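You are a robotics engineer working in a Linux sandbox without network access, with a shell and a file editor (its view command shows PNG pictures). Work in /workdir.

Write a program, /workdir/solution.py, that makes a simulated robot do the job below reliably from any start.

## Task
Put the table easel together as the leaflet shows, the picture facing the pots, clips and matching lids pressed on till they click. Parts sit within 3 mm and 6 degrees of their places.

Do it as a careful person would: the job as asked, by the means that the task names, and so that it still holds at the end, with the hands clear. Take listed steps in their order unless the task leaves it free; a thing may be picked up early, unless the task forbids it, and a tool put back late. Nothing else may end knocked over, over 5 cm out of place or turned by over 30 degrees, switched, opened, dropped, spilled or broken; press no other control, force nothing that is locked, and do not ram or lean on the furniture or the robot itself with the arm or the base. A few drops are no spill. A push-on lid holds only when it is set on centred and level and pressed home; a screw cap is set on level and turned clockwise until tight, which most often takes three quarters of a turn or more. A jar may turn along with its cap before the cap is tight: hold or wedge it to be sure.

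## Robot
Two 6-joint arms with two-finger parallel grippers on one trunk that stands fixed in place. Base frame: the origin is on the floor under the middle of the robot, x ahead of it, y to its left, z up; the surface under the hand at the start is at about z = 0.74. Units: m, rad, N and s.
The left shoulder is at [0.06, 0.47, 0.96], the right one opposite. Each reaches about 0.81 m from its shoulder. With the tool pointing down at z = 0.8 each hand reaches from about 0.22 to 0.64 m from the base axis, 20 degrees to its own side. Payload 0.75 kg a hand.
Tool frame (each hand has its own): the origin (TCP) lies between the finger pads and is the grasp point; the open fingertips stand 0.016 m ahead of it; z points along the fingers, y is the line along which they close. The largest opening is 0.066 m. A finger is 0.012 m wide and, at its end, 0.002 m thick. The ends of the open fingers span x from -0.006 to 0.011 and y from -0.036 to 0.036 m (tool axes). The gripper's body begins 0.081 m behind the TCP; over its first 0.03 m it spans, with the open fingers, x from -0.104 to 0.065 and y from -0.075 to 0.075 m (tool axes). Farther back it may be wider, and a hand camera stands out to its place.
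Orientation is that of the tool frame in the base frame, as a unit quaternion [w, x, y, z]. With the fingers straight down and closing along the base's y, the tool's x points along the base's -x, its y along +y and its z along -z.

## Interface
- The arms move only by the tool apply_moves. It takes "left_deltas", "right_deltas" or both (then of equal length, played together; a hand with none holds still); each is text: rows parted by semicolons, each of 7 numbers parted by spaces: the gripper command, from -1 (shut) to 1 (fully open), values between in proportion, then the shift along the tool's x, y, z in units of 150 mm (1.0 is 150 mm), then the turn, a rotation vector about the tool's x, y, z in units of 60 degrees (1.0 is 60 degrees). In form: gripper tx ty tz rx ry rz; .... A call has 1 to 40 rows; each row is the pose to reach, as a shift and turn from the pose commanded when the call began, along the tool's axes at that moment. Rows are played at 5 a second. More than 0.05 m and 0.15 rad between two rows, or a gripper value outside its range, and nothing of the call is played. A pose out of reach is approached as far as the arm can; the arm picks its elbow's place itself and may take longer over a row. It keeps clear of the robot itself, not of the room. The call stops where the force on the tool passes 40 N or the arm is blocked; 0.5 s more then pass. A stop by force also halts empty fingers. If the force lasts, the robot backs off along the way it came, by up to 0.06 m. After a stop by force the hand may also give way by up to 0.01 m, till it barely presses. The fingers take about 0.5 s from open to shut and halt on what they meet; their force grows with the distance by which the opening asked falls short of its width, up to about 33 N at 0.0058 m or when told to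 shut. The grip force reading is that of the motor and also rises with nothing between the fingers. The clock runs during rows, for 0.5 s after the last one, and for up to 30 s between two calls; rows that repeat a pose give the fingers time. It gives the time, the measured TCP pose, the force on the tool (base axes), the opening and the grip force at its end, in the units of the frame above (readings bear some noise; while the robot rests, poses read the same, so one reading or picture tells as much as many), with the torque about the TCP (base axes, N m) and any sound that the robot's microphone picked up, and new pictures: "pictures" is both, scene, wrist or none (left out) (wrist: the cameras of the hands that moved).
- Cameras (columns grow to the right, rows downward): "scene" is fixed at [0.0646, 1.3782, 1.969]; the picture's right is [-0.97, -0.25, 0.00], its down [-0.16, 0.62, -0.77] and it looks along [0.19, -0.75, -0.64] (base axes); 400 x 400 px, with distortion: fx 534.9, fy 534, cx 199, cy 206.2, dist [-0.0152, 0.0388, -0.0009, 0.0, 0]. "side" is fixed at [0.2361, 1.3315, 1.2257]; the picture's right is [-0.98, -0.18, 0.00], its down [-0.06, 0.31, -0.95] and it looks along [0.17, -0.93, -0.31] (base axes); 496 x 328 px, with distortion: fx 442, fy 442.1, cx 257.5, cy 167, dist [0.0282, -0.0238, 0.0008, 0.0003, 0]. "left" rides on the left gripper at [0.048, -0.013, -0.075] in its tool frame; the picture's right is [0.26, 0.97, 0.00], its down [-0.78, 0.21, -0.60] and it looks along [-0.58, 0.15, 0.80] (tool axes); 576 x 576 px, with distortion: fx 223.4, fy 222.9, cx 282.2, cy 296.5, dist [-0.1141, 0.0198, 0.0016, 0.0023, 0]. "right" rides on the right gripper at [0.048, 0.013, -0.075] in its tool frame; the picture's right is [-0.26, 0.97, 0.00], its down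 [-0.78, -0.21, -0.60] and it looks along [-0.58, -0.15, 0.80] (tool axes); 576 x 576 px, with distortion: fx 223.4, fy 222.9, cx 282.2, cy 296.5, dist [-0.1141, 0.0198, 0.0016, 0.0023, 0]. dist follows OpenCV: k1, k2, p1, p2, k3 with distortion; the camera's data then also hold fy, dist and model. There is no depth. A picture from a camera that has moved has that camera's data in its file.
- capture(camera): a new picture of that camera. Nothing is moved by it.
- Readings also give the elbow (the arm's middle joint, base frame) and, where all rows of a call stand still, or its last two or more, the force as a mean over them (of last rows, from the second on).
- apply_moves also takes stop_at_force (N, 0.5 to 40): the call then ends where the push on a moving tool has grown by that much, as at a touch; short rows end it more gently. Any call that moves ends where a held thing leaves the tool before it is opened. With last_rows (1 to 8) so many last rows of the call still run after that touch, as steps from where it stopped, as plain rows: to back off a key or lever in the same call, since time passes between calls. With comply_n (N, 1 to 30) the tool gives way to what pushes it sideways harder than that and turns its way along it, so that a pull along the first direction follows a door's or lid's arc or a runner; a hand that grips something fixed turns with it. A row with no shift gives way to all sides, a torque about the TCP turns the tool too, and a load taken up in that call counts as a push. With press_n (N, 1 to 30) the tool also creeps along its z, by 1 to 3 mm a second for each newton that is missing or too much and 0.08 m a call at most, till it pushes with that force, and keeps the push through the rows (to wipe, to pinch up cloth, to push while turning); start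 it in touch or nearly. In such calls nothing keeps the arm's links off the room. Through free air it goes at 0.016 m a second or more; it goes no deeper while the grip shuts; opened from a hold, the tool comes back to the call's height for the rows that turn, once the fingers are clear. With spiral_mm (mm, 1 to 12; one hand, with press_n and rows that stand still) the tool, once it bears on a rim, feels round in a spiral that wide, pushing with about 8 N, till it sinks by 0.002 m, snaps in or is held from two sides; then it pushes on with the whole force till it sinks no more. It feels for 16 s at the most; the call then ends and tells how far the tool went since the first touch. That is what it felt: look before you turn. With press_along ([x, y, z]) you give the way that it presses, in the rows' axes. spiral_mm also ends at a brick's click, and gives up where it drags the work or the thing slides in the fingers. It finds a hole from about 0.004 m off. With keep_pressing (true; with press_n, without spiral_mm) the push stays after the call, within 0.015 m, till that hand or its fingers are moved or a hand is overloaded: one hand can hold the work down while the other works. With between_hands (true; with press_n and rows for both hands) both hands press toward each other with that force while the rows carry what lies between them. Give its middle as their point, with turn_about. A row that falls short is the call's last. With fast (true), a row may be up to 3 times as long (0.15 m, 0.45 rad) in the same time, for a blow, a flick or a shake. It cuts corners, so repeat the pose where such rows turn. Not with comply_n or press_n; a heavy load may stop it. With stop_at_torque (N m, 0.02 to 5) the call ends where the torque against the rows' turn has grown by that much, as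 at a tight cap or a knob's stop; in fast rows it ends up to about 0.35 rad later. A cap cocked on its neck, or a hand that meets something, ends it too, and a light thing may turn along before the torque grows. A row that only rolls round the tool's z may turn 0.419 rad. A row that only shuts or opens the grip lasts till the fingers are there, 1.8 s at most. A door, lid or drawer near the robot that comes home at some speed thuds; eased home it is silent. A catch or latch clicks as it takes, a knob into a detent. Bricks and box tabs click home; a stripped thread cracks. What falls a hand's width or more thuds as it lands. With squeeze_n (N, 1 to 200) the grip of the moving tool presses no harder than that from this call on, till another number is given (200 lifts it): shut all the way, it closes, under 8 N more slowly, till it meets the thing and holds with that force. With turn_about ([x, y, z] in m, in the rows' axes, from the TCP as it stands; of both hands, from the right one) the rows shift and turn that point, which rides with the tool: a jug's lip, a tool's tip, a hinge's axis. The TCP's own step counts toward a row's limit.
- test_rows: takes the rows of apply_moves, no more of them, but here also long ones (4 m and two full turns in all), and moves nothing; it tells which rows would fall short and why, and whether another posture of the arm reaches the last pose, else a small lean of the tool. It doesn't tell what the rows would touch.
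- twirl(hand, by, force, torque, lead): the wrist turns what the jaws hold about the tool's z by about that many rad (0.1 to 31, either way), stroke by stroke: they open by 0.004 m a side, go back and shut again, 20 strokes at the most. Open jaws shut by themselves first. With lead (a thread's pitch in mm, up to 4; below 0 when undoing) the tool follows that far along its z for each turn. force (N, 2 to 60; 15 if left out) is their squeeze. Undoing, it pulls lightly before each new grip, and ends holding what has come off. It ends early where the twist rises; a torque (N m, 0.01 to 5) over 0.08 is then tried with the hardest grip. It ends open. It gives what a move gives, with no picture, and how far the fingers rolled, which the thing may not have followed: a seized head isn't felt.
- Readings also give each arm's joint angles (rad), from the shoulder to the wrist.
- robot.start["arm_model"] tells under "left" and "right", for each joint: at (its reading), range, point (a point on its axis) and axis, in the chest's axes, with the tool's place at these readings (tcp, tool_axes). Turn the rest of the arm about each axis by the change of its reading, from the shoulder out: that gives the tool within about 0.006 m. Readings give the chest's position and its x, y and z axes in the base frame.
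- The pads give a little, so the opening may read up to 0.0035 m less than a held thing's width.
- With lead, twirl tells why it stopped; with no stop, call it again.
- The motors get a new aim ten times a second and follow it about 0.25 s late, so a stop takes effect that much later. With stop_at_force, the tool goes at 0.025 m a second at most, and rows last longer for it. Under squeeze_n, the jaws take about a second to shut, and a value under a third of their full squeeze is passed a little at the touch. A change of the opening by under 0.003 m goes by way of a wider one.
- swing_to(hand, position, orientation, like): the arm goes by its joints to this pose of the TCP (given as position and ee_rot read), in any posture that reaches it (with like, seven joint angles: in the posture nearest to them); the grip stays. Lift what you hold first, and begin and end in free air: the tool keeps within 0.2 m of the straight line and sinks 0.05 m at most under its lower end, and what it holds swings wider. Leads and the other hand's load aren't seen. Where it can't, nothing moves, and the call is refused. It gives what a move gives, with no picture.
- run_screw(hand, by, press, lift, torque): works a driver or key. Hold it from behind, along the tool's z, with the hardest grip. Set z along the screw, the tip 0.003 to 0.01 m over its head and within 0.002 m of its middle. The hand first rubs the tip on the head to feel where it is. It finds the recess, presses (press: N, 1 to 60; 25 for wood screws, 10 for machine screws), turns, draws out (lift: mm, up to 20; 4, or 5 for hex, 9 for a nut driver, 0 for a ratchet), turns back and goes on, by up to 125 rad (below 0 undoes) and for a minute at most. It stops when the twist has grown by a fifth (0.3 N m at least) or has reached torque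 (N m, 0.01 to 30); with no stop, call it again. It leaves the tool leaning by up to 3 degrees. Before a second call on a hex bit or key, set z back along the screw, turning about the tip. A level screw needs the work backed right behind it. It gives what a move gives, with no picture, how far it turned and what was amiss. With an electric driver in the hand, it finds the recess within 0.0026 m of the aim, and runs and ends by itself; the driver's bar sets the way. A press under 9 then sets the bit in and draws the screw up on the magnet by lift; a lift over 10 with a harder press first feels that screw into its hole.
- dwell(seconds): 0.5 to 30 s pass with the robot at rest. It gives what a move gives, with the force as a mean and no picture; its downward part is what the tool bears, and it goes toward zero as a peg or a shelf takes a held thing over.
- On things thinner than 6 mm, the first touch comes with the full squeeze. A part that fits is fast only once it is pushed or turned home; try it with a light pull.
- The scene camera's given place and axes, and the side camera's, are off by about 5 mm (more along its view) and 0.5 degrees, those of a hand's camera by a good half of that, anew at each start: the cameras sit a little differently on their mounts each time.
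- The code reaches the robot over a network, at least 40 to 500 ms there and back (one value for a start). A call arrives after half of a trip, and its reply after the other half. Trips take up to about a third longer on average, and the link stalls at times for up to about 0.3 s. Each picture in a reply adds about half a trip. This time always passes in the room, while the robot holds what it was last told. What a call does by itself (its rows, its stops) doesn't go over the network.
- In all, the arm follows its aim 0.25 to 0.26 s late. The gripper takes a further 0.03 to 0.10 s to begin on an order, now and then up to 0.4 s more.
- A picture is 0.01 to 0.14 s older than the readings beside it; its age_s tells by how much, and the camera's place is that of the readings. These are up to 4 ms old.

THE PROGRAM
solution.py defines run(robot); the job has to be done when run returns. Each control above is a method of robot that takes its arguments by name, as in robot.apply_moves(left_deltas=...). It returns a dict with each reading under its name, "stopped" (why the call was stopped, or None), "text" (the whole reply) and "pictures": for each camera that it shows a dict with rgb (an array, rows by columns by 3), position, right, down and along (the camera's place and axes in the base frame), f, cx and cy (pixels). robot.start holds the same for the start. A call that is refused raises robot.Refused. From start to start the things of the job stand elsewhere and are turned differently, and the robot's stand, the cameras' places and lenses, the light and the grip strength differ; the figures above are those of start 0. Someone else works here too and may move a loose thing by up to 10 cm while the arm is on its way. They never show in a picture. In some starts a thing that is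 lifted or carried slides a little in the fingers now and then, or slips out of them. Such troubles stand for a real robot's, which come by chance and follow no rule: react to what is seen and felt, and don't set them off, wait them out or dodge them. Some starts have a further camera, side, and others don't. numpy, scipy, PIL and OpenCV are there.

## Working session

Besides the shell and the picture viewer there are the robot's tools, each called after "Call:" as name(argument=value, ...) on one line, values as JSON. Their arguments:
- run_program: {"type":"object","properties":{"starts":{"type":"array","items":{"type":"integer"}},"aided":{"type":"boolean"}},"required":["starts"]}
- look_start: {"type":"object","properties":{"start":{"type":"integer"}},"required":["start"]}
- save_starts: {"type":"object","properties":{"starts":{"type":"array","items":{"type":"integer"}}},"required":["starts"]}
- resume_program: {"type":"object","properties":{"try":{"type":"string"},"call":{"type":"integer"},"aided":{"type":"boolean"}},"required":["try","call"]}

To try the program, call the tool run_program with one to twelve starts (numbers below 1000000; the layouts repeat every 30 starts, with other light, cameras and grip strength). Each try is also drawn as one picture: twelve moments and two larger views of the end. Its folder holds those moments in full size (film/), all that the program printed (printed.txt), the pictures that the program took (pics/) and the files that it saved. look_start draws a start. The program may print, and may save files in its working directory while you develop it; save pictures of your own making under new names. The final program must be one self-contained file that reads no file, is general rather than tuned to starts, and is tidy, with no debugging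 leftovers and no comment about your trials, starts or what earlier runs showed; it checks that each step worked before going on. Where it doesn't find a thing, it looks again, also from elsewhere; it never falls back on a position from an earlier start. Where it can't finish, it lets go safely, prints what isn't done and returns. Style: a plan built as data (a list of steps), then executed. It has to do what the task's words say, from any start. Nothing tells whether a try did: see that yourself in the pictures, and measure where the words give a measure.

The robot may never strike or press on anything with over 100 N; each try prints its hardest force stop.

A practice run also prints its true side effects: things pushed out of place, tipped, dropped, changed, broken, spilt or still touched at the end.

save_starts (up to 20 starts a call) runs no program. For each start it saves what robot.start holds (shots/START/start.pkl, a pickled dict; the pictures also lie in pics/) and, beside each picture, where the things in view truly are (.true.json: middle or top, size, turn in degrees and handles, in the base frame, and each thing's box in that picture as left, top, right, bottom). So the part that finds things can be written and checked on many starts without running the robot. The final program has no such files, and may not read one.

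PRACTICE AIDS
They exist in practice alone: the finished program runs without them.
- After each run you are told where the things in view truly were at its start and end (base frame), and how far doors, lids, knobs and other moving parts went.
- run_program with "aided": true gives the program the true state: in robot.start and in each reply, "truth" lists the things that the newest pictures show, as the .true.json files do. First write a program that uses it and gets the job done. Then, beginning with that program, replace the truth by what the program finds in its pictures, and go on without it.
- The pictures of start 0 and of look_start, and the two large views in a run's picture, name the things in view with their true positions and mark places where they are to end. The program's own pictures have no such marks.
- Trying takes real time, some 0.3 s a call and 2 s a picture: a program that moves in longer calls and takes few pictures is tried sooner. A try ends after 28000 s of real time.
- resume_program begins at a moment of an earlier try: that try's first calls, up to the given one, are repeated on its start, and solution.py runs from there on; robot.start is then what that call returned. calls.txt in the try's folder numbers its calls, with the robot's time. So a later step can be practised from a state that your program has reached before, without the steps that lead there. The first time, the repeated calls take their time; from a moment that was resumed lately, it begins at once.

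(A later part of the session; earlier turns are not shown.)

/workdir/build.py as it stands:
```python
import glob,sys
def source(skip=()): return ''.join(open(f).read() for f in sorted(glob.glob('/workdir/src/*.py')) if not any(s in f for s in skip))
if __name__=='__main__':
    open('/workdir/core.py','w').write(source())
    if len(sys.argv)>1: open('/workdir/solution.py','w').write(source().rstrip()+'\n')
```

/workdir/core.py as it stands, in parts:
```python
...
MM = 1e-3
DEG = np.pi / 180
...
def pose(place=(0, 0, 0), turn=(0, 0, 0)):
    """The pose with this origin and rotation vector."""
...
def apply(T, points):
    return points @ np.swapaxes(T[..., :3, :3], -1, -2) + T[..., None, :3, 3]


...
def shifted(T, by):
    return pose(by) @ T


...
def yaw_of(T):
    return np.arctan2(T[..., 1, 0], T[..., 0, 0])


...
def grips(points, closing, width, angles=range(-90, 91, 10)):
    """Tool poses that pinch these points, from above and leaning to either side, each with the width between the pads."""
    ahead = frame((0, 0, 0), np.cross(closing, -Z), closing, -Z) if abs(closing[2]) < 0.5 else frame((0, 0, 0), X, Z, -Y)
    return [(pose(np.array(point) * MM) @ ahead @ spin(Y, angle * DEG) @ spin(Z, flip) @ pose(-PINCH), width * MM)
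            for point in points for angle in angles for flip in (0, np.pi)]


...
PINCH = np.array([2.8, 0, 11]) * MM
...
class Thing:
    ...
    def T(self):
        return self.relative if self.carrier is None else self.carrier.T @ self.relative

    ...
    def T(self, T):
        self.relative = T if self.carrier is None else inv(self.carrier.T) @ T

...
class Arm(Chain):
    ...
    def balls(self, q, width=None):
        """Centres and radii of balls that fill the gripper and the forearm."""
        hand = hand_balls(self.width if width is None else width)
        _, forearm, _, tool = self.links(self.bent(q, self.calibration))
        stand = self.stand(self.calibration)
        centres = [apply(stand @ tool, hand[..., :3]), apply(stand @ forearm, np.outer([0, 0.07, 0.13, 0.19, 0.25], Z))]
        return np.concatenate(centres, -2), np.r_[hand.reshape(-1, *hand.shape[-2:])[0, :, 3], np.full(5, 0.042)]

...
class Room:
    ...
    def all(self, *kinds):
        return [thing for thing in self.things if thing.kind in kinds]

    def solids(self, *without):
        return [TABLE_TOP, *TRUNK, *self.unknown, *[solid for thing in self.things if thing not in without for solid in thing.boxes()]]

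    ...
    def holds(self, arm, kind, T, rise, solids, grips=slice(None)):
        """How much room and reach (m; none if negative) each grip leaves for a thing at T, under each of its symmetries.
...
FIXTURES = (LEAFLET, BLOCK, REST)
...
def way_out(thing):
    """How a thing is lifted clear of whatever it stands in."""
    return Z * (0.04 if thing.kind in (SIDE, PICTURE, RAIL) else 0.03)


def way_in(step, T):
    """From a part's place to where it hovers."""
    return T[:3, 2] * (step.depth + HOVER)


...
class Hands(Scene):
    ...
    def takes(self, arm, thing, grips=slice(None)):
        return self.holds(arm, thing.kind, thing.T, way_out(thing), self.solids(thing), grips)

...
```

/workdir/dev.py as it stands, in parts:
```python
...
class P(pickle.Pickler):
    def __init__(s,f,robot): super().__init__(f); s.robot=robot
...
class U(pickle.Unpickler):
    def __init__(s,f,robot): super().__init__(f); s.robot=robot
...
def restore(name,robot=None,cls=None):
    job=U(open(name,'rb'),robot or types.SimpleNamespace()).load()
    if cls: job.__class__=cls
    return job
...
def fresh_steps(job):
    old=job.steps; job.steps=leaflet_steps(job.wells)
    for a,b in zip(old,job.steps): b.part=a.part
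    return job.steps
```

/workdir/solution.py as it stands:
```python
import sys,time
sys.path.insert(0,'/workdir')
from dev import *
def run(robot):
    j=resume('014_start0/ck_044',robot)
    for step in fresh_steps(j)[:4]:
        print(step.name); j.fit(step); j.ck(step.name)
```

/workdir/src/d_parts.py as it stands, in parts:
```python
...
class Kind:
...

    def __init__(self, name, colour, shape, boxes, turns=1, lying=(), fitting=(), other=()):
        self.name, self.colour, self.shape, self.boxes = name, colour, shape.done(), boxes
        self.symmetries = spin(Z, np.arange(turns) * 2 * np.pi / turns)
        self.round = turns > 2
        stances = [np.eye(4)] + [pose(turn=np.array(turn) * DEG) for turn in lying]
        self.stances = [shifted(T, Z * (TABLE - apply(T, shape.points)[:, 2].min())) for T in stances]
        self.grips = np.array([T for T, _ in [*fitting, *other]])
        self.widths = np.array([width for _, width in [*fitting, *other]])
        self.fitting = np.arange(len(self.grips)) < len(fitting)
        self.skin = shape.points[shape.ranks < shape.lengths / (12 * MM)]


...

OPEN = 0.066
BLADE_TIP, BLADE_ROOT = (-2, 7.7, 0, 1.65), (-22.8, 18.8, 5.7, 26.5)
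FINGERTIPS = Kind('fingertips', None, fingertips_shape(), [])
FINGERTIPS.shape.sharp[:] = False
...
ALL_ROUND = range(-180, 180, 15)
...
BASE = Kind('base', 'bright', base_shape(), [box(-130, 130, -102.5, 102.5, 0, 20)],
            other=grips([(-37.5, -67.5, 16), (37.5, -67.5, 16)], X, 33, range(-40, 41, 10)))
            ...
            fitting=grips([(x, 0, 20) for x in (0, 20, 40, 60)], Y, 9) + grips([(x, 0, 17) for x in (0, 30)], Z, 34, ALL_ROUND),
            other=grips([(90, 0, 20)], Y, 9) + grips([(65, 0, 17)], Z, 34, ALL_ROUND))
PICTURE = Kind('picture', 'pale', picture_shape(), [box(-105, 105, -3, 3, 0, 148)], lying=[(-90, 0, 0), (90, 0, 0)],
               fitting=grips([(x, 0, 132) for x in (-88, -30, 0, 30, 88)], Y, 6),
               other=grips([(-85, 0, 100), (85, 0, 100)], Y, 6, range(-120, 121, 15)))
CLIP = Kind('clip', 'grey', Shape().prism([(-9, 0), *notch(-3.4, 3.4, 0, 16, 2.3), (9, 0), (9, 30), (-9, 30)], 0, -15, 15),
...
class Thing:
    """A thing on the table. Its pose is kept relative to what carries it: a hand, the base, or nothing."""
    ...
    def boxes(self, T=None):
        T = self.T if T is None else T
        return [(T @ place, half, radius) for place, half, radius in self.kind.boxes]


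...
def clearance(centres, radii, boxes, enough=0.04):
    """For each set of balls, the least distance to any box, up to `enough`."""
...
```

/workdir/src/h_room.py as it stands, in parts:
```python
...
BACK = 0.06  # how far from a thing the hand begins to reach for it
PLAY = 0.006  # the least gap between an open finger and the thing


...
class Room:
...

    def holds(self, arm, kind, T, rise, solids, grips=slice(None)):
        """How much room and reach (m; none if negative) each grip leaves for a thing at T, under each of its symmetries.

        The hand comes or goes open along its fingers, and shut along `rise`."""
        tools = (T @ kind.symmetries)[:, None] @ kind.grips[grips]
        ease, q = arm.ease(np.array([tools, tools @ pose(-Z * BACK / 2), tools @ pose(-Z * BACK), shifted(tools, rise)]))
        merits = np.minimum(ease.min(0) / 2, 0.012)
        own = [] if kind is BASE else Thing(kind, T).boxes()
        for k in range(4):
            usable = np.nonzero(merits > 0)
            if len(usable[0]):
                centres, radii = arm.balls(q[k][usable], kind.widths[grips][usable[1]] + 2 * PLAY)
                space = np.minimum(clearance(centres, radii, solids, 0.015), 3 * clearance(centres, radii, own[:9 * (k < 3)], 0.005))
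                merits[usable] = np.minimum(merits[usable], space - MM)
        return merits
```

Call:
resume_program(try="014_start0", call=44)

```text
start 0: the program crashed; ended at 290 s after 102 calls; force stops 0; side effects: none; picture: runs/023_start0/film.png
truly, at the start (base frame, m): easel base middle [0.438, 0.041, 0.75], turned -92.0 degrees; green easel side middle [0.505, -0.204, 0.833], turned -89.0 degrees; green easel side middle [0.507, -0.274, 0.833], turned -89.0 degrees; orange cross rail middle [0.29, 0.259, 0.757], turned -85.0 degrees; orange cross rail middle [0.551, 0.375, 0.757], turned 119.0 degrees; picture board middle [0.511, 0.344, 0.828], turned -73.0 degrees; yellow paint pot middle [0.671, -0.292, 0.762], turned 22.0 degrees; red paint pot middle [0.412, -0.136, 0.762], turned 108.0 degrees; brown paint pot middle [0.389, -0.249, 0.762], turned -18.0 degrees; black picture clip middle [0.614, 0.217, 0.755], turned -111.0 degrees; black picture clip middle [0.372, 0.461, 0.755], turned -168.0 degrees; yellow pot lid middle [0.221, 0.157, 0.746], turned -146.0 degrees; red pot lid middle [0.267, 0.013, 0.746], turned 0.0 degrees; brown pot lid middle [0.28, -0.119, 0.746], turned -168.0 degrees; slotted rest middle [0.461, 0.329, 0.753], turned -73.0 degrees; slotted block middle [0.517, -0.239, 0.755], turned -89.0 degrees
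truly, at the end (base frame, m): easel base middle [0.439, 0.058, 0.75], turned -53.0 degrees; green easel side middle [0.408, 0.148, 0.823], turned -53.0 degrees; green easel side middle [0.515, 0.003, 0.823], turned -53.0 degrees; orange cross rail middle [0.486, 0.094, 0.895], turned 127.0 degrees; orange cross rail middle [0.551, 0.375, 0.757], turned 119.0 degrees; picture board middle [0.511, 0.344, 0.828], turned -73.0 degrees; yellow paint pot middle [0.671, -0.292, 0.762], turned 22.0 degrees; red paint pot middle [0.412, -0.136, 0.762], turned 108.0 degrees; brown paint pot middle [0.389, -0.249, 0.762], turned -18.0 degrees; black picture clip middle [0.614, 0.217, 0.755], turned -111.0 degrees; black picture clip middle [0.372, 0.461, 0.755], turned -168.0 degrees; yellow pot lid middle [0.221, 0.157, 0.746], turned -146.0 degrees; red pot lid middle [0.267, 0.013, 0.746], turned 0.0 degrees; brown pot lid middle [0.28, -0.119, 0.746], turned -168.0 degrees; slotted rest middle [0.461, 0.329, 0.753], turned -73.0 degrees; easel leaflet middle [0.778, 0.045, 0.873], turned -99.0 degrees
.9  8.5] [0.89 0.82]
    left [[0.0, -0.1, 0.4], [-0.1, -0.1, 0.4]] [ 0.  -0.1  0.4 -0.   0.1  0.2]
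right side
  #76 confirm side True [ -0.4   0.8   0.4 |  0.2   0.1  -0.0]
  #78 confirm side True [ -0.2  -0.1  -0.1 | -0.0  -0.0   0.0]
    hover [[-2.2, -0.2, 28.0], [-2.1, -0.2, 28.4]] [ 0.5  0.2 -0.1] [-12.3 -13.8   3. ] [0.88 0.8 ]
    near [[-7.1, 1.8, 20.9], [-7.0, 1.8, 21.1]] [ 0.3  5.4 -0.1] [-11.9 -14.5   4.3] [0.89 0.81]
    in [[-0.8, 1.7, 13.0], [-0.8, 1.7, 13.1]] [0.1 0.6 0. ] [-12.3 -17.4  10.6] [0.88 0.79]
    up [[-0.7, 0.4, 31.8], [-0.7, 0.4, 31.4]] [-0.4  0.5 -0.1] [ 0.5 -0.5 -9.5] [0.89 0.82]
    near [[3.8, -1.2, 16.5], [3.5, -1.2, 16.5]] [-0.1 -4.8  0.3] [3.7 3.  4.6] [0.88 0.83]
    in [[-0.0, -0.5, 0.1], [-0.2, -0.5, -0.2]] [-0.4 -0.5  0.2] [11.2 14.4 -2.2] [0.89 0.78]
    down [[-0.3, 0.5, -0.0], [-0.3, 0.5, -0.2]] [-0.1 -0.1 -0. ] [-6.1 -8.   9.3] [0.89 0.79]
    push 5 [[-0.2, 0.6, -0.2], [-0.3, 0.6, -0.4]] [-0.3 -0.   0.1] [ 0.9 -0.6  8.5] [0.89 0.79]
    left [[-0.1, 0.4, -0.0], [-0.0, 0.4, -0.5]] [-0.1  0.4 -0.1 -0.5 -0.1 -0.1]
top rail
  #116 confirm rail True [ -2.9  -1.2  -2.6 |  1.5   4.3  -0.2]
  #118 confirm rail True [  0.2  -0.1   0.1 | -0.3  -1.3  -0.2]
    hover [[4.2, 0.6, 42.0], [4.2, 1.2, 38.5]] [-0.3  1.1  0.2] [-13.7  11.4  -2.2] [0.93 0.75 0.89 0.93]
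    near [[0.8, -0.3, 26.5], [0.8, 0.3, 26.8]] [-0.1 -0.1  0.2] [ 8.6 -6.7  5.3] [0.93 0.72 0.91 0.91]
    in [[-1.6, -0.5, 10.6], [-1.6, -0.1, 7.7]] [0.2 0.9 0.1] [ 4.2 -4.   6.4] [0.92 0.78 0.9  0.88]
    down [[-0.6, -0.5, -0.0], [-0.6, -0.2, 1.3]] [ 0.2 -0.4  0.1] [ 13.5 -12.   16.2] [0.9  0.75 0.92 0.88]
    push 5 [[-0.0, -0.3, 0.0], [-0.0, -0.0, 1.3]] [-0.  -0.4  0.1] [-15.2  11.4   5.7] [0.9  0.74 0.93 0.9 ]
    push 10 [[-0.0, 0.1, 0.2], [-0.1, 0.2, 1.1]] [-0.  -0.3  0. ] [ 13.2 -11.4  20.3] [0.91 0.78 0.93 0.88]
    left [[-0.2, 0.0, 0.7], [-0.2, -0.3, 1.6]] [-0.2 -0.1  1.1  0.3 -0.3 -0.1]
lower rail
Traceback (most recent call last):
  File "solution.py", line 7, in run
    print(step.name); j.fit(step); j.ck(step.name)
                      ~~~~~^^^^^^
  File "/workdir/core.py", line 1723, in fit
    arm, thing, number, taken, given = self.choose(step)
    ^^^^^^^^^^^^^^^^^^^^^^^^^^^^^^^^
TypeError: cannot unpack non-iterable NoneType object
```

```bash
cd /workdir && head -34 runs/023_start0/printed.txt | cut -c1-170
```

```text
left side
  #46 confirm side True [  0.2   1.1   0.7 |  0.6  -0.5   0.1]
  #48 confirm side True [ -0.1   0.0  -0.5 | -0.1   0.4   0.0]
    hover [[-3.2, 0.6, 28.0], [-3.2, 0.6, 27.9]] [-0.1  0.2  0. ] [ -8.  -19.3   4.5] [0.87 0.87]
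    near [[-7.8, 2.2, 23.6], [-7.9, 2.2, 24.1]] [0.5 5.5 0.2] [ 4.1 11.7 -3.1] [0.91 0.89]
    in [[0.1, 0.2, 0.5], [0.0, 0.2, 0.4]] [-0.1  0.1  0.1] [ -5.8 -18.7   7.5] [0.89 0.88]
    down [[-0.2, 0.8, 0.5], [-0.3, 0.8, 0.4]] [-0.1 -0.3  0.1] [ -6.5 -20.6  10.5] [0.89 0.85]
    push 5 [[-0.4, 0.7, 0.6], [-0.4, 0.7, 0.4]] [-0.1 -0.3  0. ] [-1.6 -2.9  8.5] [0.89 0.82]
    left [[0.0, -0.1, 0.4], [-0.1, -0.1, 0.4]] [ 0.  -0.1  0.4 -0.   0.1  0.2]
right side
  #76 confirm side True [ -0.4   0.8   0.4 |  0.2   0.1  -0.0]
  #78 confirm side True [ -0.2  -0.1  -0.1 | -0.0  -0.0   0.0]
    hover [[-2.2, -0.2, 28.0], [-2.1, -0.2, 28.4]] [ 0.5  0.2 -0.1] [-12.3 -13.8   3. ] [0.88 0.8 ]
    near [[-7.1, 1.8, 20.9], [-7.0, 1.8, 21.1]] [ 0.3  5.4 -0.1] [-11.9 -14.5   4.3] [0.89 0.81]
    in [[-0.8, 1.7, 13.0], [-0.8, 1.7, 13.1]] [0.1 0.6 0. ] [-12.3 -17.4  10.6] [0.88 0.79]
    up [[-0.7, 0.4, 31.8], [-0.7, 0.4, 31.4]] [-0.4  0.5 -0.1] [ 0.5 -0.5 -9.5] [0.89 0.82]
    near [[3.8, -1.2, 16.5], [3.5, -1.2, 16.5]] [-0.1 -4.8  0.3] [3.7 3.  4.6] [0.88 0.83]
    in [[-0.0, -0.5, 0.1], [-0.2, -0.5, -0.2]] [-0.4 -0.5  0.2] [11.2 14.4 -2.2] [0.89 0.78]
    down [[-0.3, 0.5, -0.0], [-0.3, 0.5, -0.2]] [-0.1 -0.1 -0. ] [-6.1 -8.   9.3] [0.89 0.79]
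    push 5 [[-0.2, 0.6, -0.2], [-0.3, 0.6, -0.4]] [-0.3 -0.   0.1] [ 0.9 -0.6  8.5] [0.89 0.79]
    left [[-0.1, 0.4, -0.0], [-0.0, 0.4, -0.5]] [-0.1  0.4 -0.1 -0.5 -0.1 -0.1]
top rail
  #116 confirm rail True [ -2.9  -1.2  -2.6 |  1.5   4.3  -0.2]
  #118 confirm rail True [  0.2  -0.1   0.1 | -0.3  -1.3  -0.2]
    hover [[4.2, 0.6, 42.0], [4.2, 1.2, 38.5]] [-0.3  1.1  0.2] [-13.7  11.4  -2.2] [0.93 0.75 0.89 0.93]
    near [[0.8, -0.3, 26.5], [0.8, 0.3, 26.8]] [-0.1 -0.1  0.2] [ 8.6 -6.7  5.3] [0.93 0.72 0.91 0.91]
    in [[-1.6, -0.5, 10.6], [-1.6, -0.1, 7.7]] [0.2 0.9 0.1] [ 4.2 -4.   6.4] [0.92 0.78 0.9  0.88]
    down [[-0.6, -0.5, -0.0], [-0.6, -0.2, 1.3]] [ 0.2 -0.4  0.1] [ 13.5 -12.   16.2] [0.9  0.75 0.92 0.88]
    push 5 [[-0.0, -0.3, 0.0], [-0.0, -0.0, 1.3]] [-0.  -0.4  0.1] [-15.2  11.4   5.7] [0.9  0.74 0.93 0.9 ]
    push 10 [[-0.0, 0.1, 0.2], [-0.1, 0.2, 1.1]] [-0.  -0.3  0. ] [ 13.2 -11.4  20.3] [0.91 0.78 0.93 0.88]
    left [[-0.2, 0.0, 0.7], [-0.2, -0.3, 1.6]] [-0.2 -0.1  1.1  0.3 -0.3 -0.1]
lower rail
Traceback (most recent call last):
```

```bash
cd /workdir; ls runs/023_start0/ck*; cat > an2.py <<'EOF'
from dev import *
import sys,glob
j=restore(glob.glob('runs/'+sys.argv[1]+'*')[0],cls=Job); st=fresh_steps(j)[int(sys.argv[2])]; k=st.kind; T=j.base.T@st.entry
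np.set_printoptions(linewidth=220,suppress=True)
P=apply(k.grips,PINCH[None])[:,0]; lean=np.arctan2(k.grips[:,0,2]+k.grips[:,1,2],-k.grips[:,2,2])/DEG
def show(m):
    out={}
    for s,g in zip(*np.nonzero(m>0)): out.setdefault((int(s) if not k.round else 0,tuple((P[g]/MM).round().astype(int).tolist()),round(k.widths[g]*1e3),g%2),set()).add(int(round(lean[g])))
    for key,v in out.items(): print('      ',key[0],key[1],key[2],'flip',key[3],min(v),'..',max(v))
for th in [t for t in j.all(k) if t.carrier is None]:
    for a in j.arms:
        print(a.name,'take',th.T[:3,3].round(2),round(yaw_of(th.T)/DEG)); show(j.takes(a,th))
for a in j.arms: print(a.name,'give'); show(j.holds(a,k,T,way_in(st,T),j.solids(),k.fitting))
EOF
python3 an2.py 023_start0/ck_146 3
```

```text
runs/023_start0/ck_054_hover.pkl
runs/023_start0/ck_074_left_side.pkl
runs/023_start0/ck_084_hover.pkl
runs/023_start0/ck_114_right_side.pkl
runs/023_start0/ck_123_hover.pkl
runs/023_start0/ck_146_top_rail.pkl
right take [0.54 0.39 0.75] 120
left take [0.54 0.39 0.75] 120
       0 (90, 0, 20) 9 flip 1 -60 .. -50
       1 (90, 0, 20) 9 flip 0 0 .. 0
right give
left give
       0 (0, 0, 20) 9 flip 0 0 .. 20
       0 (20, 0, 20) 9 flip 0 0 .. 30
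       0 (40, 0, 20) 9 flip 0 10 .. 30
       0 (60, 0, 20) 9 flip 0 10 .. 30
       1 (0, 0, 20) 9 flip 1 -20 .. 0
       1 (20, 0, 20) 9 flip 1 -10 .. 10
       1 (40, 0, 20) 9 flip 1 0 .. 10
       1 (60, 0, 20) 9 flip 1 10 .. 10
```

```bash
cd /workdir && python3 - <<'EOF'
p='/workdir/src/d_parts.py'; s=open(p).read()
s=s.replace('''    def __init__(self, name, colour, shape, boxes, turns=1, lying=(), fitting=(), other=()):''','''    def __init__(self, name, colour, shape, boxes, turns=1, lying=(), fitting=(), other=(), tilts=()):''')
s=s.replace('''        self.round = turns > 2
''','''        self.round = turns > 2
        # A thin thing can also be pinched askew: it tilts by an angle about some height, if the fingers gape so much more.
        tilted = [(turn @ pose(Z * z * MM, X * sign * angle * DEG) @ pose(-Z * z * MM), gape * MM)
                  for angle, z, gape in tilts for sign in (-1, 1) for turn in self.symmetries]
        self.variants = np.array([*self.symmetries, *[T for T, _ in tilted]])
        self.gapes = 2 * PLAY + np.array([0] * turns + [gape for _, gape in tilted])
''')
s=s.replace("OPEN = 0.066\n","OPEN = 0.066\nPLAY = 0.006  # the least gap between an open finger and the thing\n")
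s=s.replace('''            other=grips([(90, 0, 20)], Y, 9) + grips([(65, 0, 17)], Z, 34, ALL_ROUND))''','''            other=grips([(80, 0, 20), (100, 0, 20)], Y, 9) + grips([(65, 0, 17)], Z, 34, ALL_ROUND), tilts=[(18, 20, 8), (36, 20, 18)])''')
s=s.replace('''               other=grips([(-85, 0, 100), (85, 0, 100)], Y, 6, range(-120, 121, 15)))''','''               other=grips([(-85, 0, 100), (85, 0, 100)], Y, 6, range(-120, 121, 15)), tilts=[(9, 6, 44), (19, 70, 48), (28, 95, 48)])''')
open(p,'w').write(s)
p='/workdir/src/h_room.py'; s=open(p).read()
s=s.replace("PLAY = 0.006  # the least gap between an open finger and the thing\n","")
a=s.index('    def holds(')
s=s[:a]+'''    def holds(self, arm, kind, T, rise, solids, grips=slice(None), askew=False):
        """How much room and reach (m; none if negative) each grip leaves for a thing at T, under each of its variants.

        The hand comes or goes open along its fingers, and shut along `rise`."""
        count = len(kind.variants if askew else kind.symmetries)
        tools = (T @ kind.variants[:count])[:, None] @ kind.grips[grips]
        ease, q = arm.ease(np.array([tools, tools @ pose(-Z * BACK / 2), tools @ pose(-Z * BACK), shifted(tools, rise)]))
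        merits = np.minimum(ease.min(0) / 2, 0.012)
        merits[len(kind.symmetries):, kind.widths[grips] > 0.01] = -1
        own = [] if kind is BASE else Thing(kind, T).boxes()
        for k in range(4):
            usable = np.nonzero(merits > 0)
            if len(usable[0]):
                centres, radii = arm.balls(q[k][usable], kind.widths[grips][usable[1]] + kind.gapes[usable[0]])
                space = np.minimum(clearance(centres, radii, solids, 0.015), 3 * clearance(centres, radii, own[:9 * (k < 3)], 0.005))
                merits[usable] = np.minimum(merits[usable], space - MM)
        return merits


'''
open(p,'w').write(s)
EOF
python3 build.py; cat > feas2.py <<'EOF'
from dev import *
import sys,time
for s in range(30):
    S=restore(f'scenes/{s}.pkl',cls=Job); out=[]
    for th in S.things:
        k=th.kind
        if k in (BASE,*FIXTURES): continue
        m=np.array([S.holds(a,k,th.T,way_out(th),S.solids(th),askew=True) for a in S.arms]); n=len(k.symmetries)
        plain=m[:,:n].max()
        if plain<.002: out.append('%s(%.2f,%.2f,%d) %s'%(k.name,*th.T[:2,3],yaw_of(th.T)/DEG,[round(max(x,-.001)*1e3,1) for x in [plain,*[m[:,n+2*n*i:n+2*n*(i+1)].max() for i in range((m.shape[1]-n)//(2*n))]]]))
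    if out: print(s,*out)
EOF
python3 feas2.py | sed 's/np.float64//g; s/(\(-\?[0-9.]*\))/\1/g'
```

```text
0 clip(0.61,0.22,-111) [-1.0]
2 brown pot(0.71,-0.28,2) [-0.2] rail(0.54,0.17,19) [-0.1, -1.0, -1.0]
4 clip(0.58,0.30,179) [-0.4] yellow lid(0.63,-0.32,-60) [1.8]
6 picture(0.60,0.25,-106) [-1.0, 12.0, 12.0, 12.0]
7 rail(0.72,0.31,82) [-1.0, -1.0, 1.9] picture(0.64,0.26,-111) [-1.0, 0.8, 12.0, 12.0]
10 red pot(0.69,-0.08,-3) [-1.0]
11 picture(0.63,0.36,-109) [-0.5, 12.0, 12.0, 12.0] yellow pot(0.62,-0.14,118) [1.0]
15 yellow lid(0.59,-0.21,-165) [1.8]
16 clip(0.63,0.29,15) [-0.6] rail(0.66,0.13,-105) [-1.0, -1.0, -0.0]
18 brown lid(0.72,-0.46,-85) [0.6]
19 picture(0.66,0.24,-89) [-1.0, 12.0, 12.0, 12.0]
20 rail(0.65,0.47,-97) [-0.2, 1.2, 1.9]
21 rail(0.64,0.29,-76) [-0.1, -0.2, 2.5]
22 brown pot(0.65,-0.11,-152) [-0.1]
23 yellow lid(0.59,-0.08,-105) [0.6]
26 rail(0.42,0.32,-94) [-0.0, -0.0, -0.1]
```

```bash
cd /workdir && wc -l src/*.py && cat dev.py && cat solution.py
```

```text
  107 src/a_pose.py
   69 src/b_kin.py
  109 src/c_shape.py
  195 src/d_parts.py
  121 src/e_view.py
  122 src/f_match.py
  144 src/f_seek.py
  175 src/g_arm.py
  141 src/h_room.py
  147 src/i_scene.py
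  154 src/j_plan.py
  111 src/k_hand.py
   84 src/k_insert.py
   55 src/l_job.py
 1734 total
"""development helpers: saving / restoring the program's state"""
import pickle,types,core,numpy as np
from core import *
KINDS={k.name:k for k in [BASE,SIDE,RAIL,PICTURE,CLIP,BLOCK,REST,LEAFLET,*POTS.values(),*LIDS.values()]}
class P(pickle.Pickler):
    def __init__(s,f,robot): super().__init__(f); s.robot=robot
    def persistent_id(s,o):
        if isinstance(o,Kind): return 'k'+o.name
        if o is s.robot: return 'robot'
class U(pickle.Unpickler):
    def __init__(s,f,robot): super().__init__(f); s.robot=robot
    def persistent_load(s,i): return s.robot if i=='robot' else KINDS[i[1:]]
def save(job,name):
    with open(name,'wb') as f: P(f,job.robot).dump(job)
def restore(name,robot=None,cls=None):
    job=U(open(name,'rb'),robot or types.SimpleNamespace()).load()
    if cls: job.__class__=cls
    return job
def view_of(job,png,width=.0659,other_q=None):
    import json
    P=json.load(open(png[:-4]+'.json')); P['rgb']=cv2.imread(png)[...,::-1].copy(); arm=job.arms['left' in png.split('/')[-1]]; o=job.other(arm)
    v=View(P); v.arm=arm; v.q=arm.joints(arm.given_camera(P)@inv(arm.given_mount)); v.hands=[(arm,v.q,width),(o,o.q if other_q is None else other_q,o.width)]
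    return arm.place(v)
def views_of(job,d):
    import glob
    return [view_of(job,f) for f in sorted(glob.glob(d+'/pics/*.png')) if '/000_' not in f]

class Log:
    """robot proxy: counts calls, keeps replies"""
    def __init__(s,robot,n=0): s.robot,s.n,s.start,s.Refused,s.rows=robot,n,robot.start,robot.Refused,[]
    def __getattr__(s,name):
        f=getattr(s.robot,name)
        def g(**k):
            r=f(**k); s.n+=1; s.last=r
            if name!='capture' and (r.get('stopped') or 'heard' in r['text'] or 'sound' in r['text']): print('   #%d'%s.n,name,'stopped:',r.get('stopped'),[l for l in r['text'].split('\n') if 'sound' in l or 'heard' in l])
            return r
        return g
def fmt(t): return '[%5.1f %5.1f %5.1f |%5.1f %5.1f %5.1f]'%(*(t[:3]/MM),*(t[3:]/DEG))
def overlay(job,views,name,things=None,w=576):
    from off import draw
    ims=[]
    for v in views:
        im=np.ascontiguousarray(255*(v.rgb[...,::-1]/255.)**.8).astype(np.uint8); k=w/576; im=cv2.resize(im,None,fx=k,fy=k,interpolation=cv2.INTER_CUBIC)
        for t in things or job.things:
            for u in v.outline(t.kind.shape,t.T,job.blockers(t),4)[1]: cv2.circle(im,tuple(np.round(((u+.5)*k-.5)*4).astype(int)),3,(255,0,255),-1,cv2.LINE_AA,2)
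        ims.append(im)
    cv2.imwrite(name,np.hstack(ims))
class Dev(Job):
    verbose=True
    def ck(s,label): save(s,'ck_%03d_%s.pkl'%(s.robot.n,label.replace(' ','_')))
    def compare(s,views,bearers=(),**k):
        ts=[s.base,*bearers,*[a.load for a in s.arms if a.load]]; b={t:t.relative.copy() for t in ts}; tr={v.arm:v.arm.T for v in views}
        if s.verbose: save_views(s,views,'cmp_%03d.pkl'%s.robot.n)
        q=super().compare(views,bearers,**k)
        if s.verbose: overlay(s,views,'o_%03d.jpg'%s.robot.n)
        if s.verbose>1:
            print('  #%d compare'%s.robot.n,*['%s%s'%(a.name[0],fmt(twist_to(T,a.T))) for a,T in tr.items()])
            for t in ts: print('      %-10s q %.2f'%(t.kind.name,q[t]),fmt(twist_to(b[t],t.relative)))
        return q
    def confirm(s,thing,views,sd):
        T=thing.T; r=super().confirm(thing,views,sd)
        if s.verbose and len(views)==1:
            print('  #%d confirm'%s.robot.n,thing.kind.name,r,fmt(twist_to(T,thing.T))); overlay(s,views,'o_%03d.jpg'%s.robot.n)
        return r
def save_views(job,views,name):
    job._views=[(copy.copy(v),cv2.imencode('.png',v.rgb)[1]) for v in views]
    for v,_ in job._views: v.rgb=v.free=None
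    save(job,name); del job._views
def load_views(name):
    job=restore(name,cls=Job); V=[]
    for v,png in job._views:
        v.rgb=cv2.imdecode(png,1); v.free=np.ones(v.rgb.shape[:2],np.uint8); V.append(v.arm.place(v))
    return job,V
def resume(path,robot,cls=None):
    import glob,os
    f=glob.glob('/workdir/runs/'+path+'*')[0]; job=restore(f,Log(robot,int(os.path.basename(f).split('_')[1])),cls or Dev)
    for a in job.arms:
        if not hasattr(a,'drift'): a.drift=np.zeros(6)
    return job
def zoom(job,views,things,name='/workdir/v/a.png',w=560,pad=14,show=None):
    ims=[]
    for v in views:
        P=np.vstack([v.outline(t.kind.shape,t.T,job.blockers(t),3)[1] for t in things]+[np.zeros((0,2))])
        if not len(P): continue
        lo=np.maximum(P.min(0)-pad,0).astype(int); s=int((P.max(0)+pad-lo).max()); k=w/s
        im=cv2.resize(np.ascontiguousarray(255*(v.rgb[lo[1]:lo[1]+s,lo[0]:lo[0]+s,::-1]/255.)**.7).astype(np.uint8),None,fx=k,fy=k,interpolation=cv2.INTER_CUBIC)
        for t in show or job.things:
            for u in v.outline(t.kind.shape,t.T,job.blockers(t),4)[1]: cv2.circle(im,tuple(np.round(((u-lo+.5)*k-.5)*4).astype(int)),4,(255,0,255),-1,cv2.LINE_AA,2)
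        ims.append(im)
    from mont import mont
    mont(ims,name,min(len(ims),3))

def fresh_steps(job):
    old=job.steps; job.steps=leaflet_steps(job.wells)
    for a,b in zip(old,job.steps): b.part=a.part
    return job.steps
import sys,time
sys.path.insert(0,'/workdir')
from dev import *
def run(robot):
    j=resume('014_start0/ck_044',robot)
    for step in fresh_steps(j)[:4]:
        print(step.name); j.fit(step); j.ck(step.name)
```

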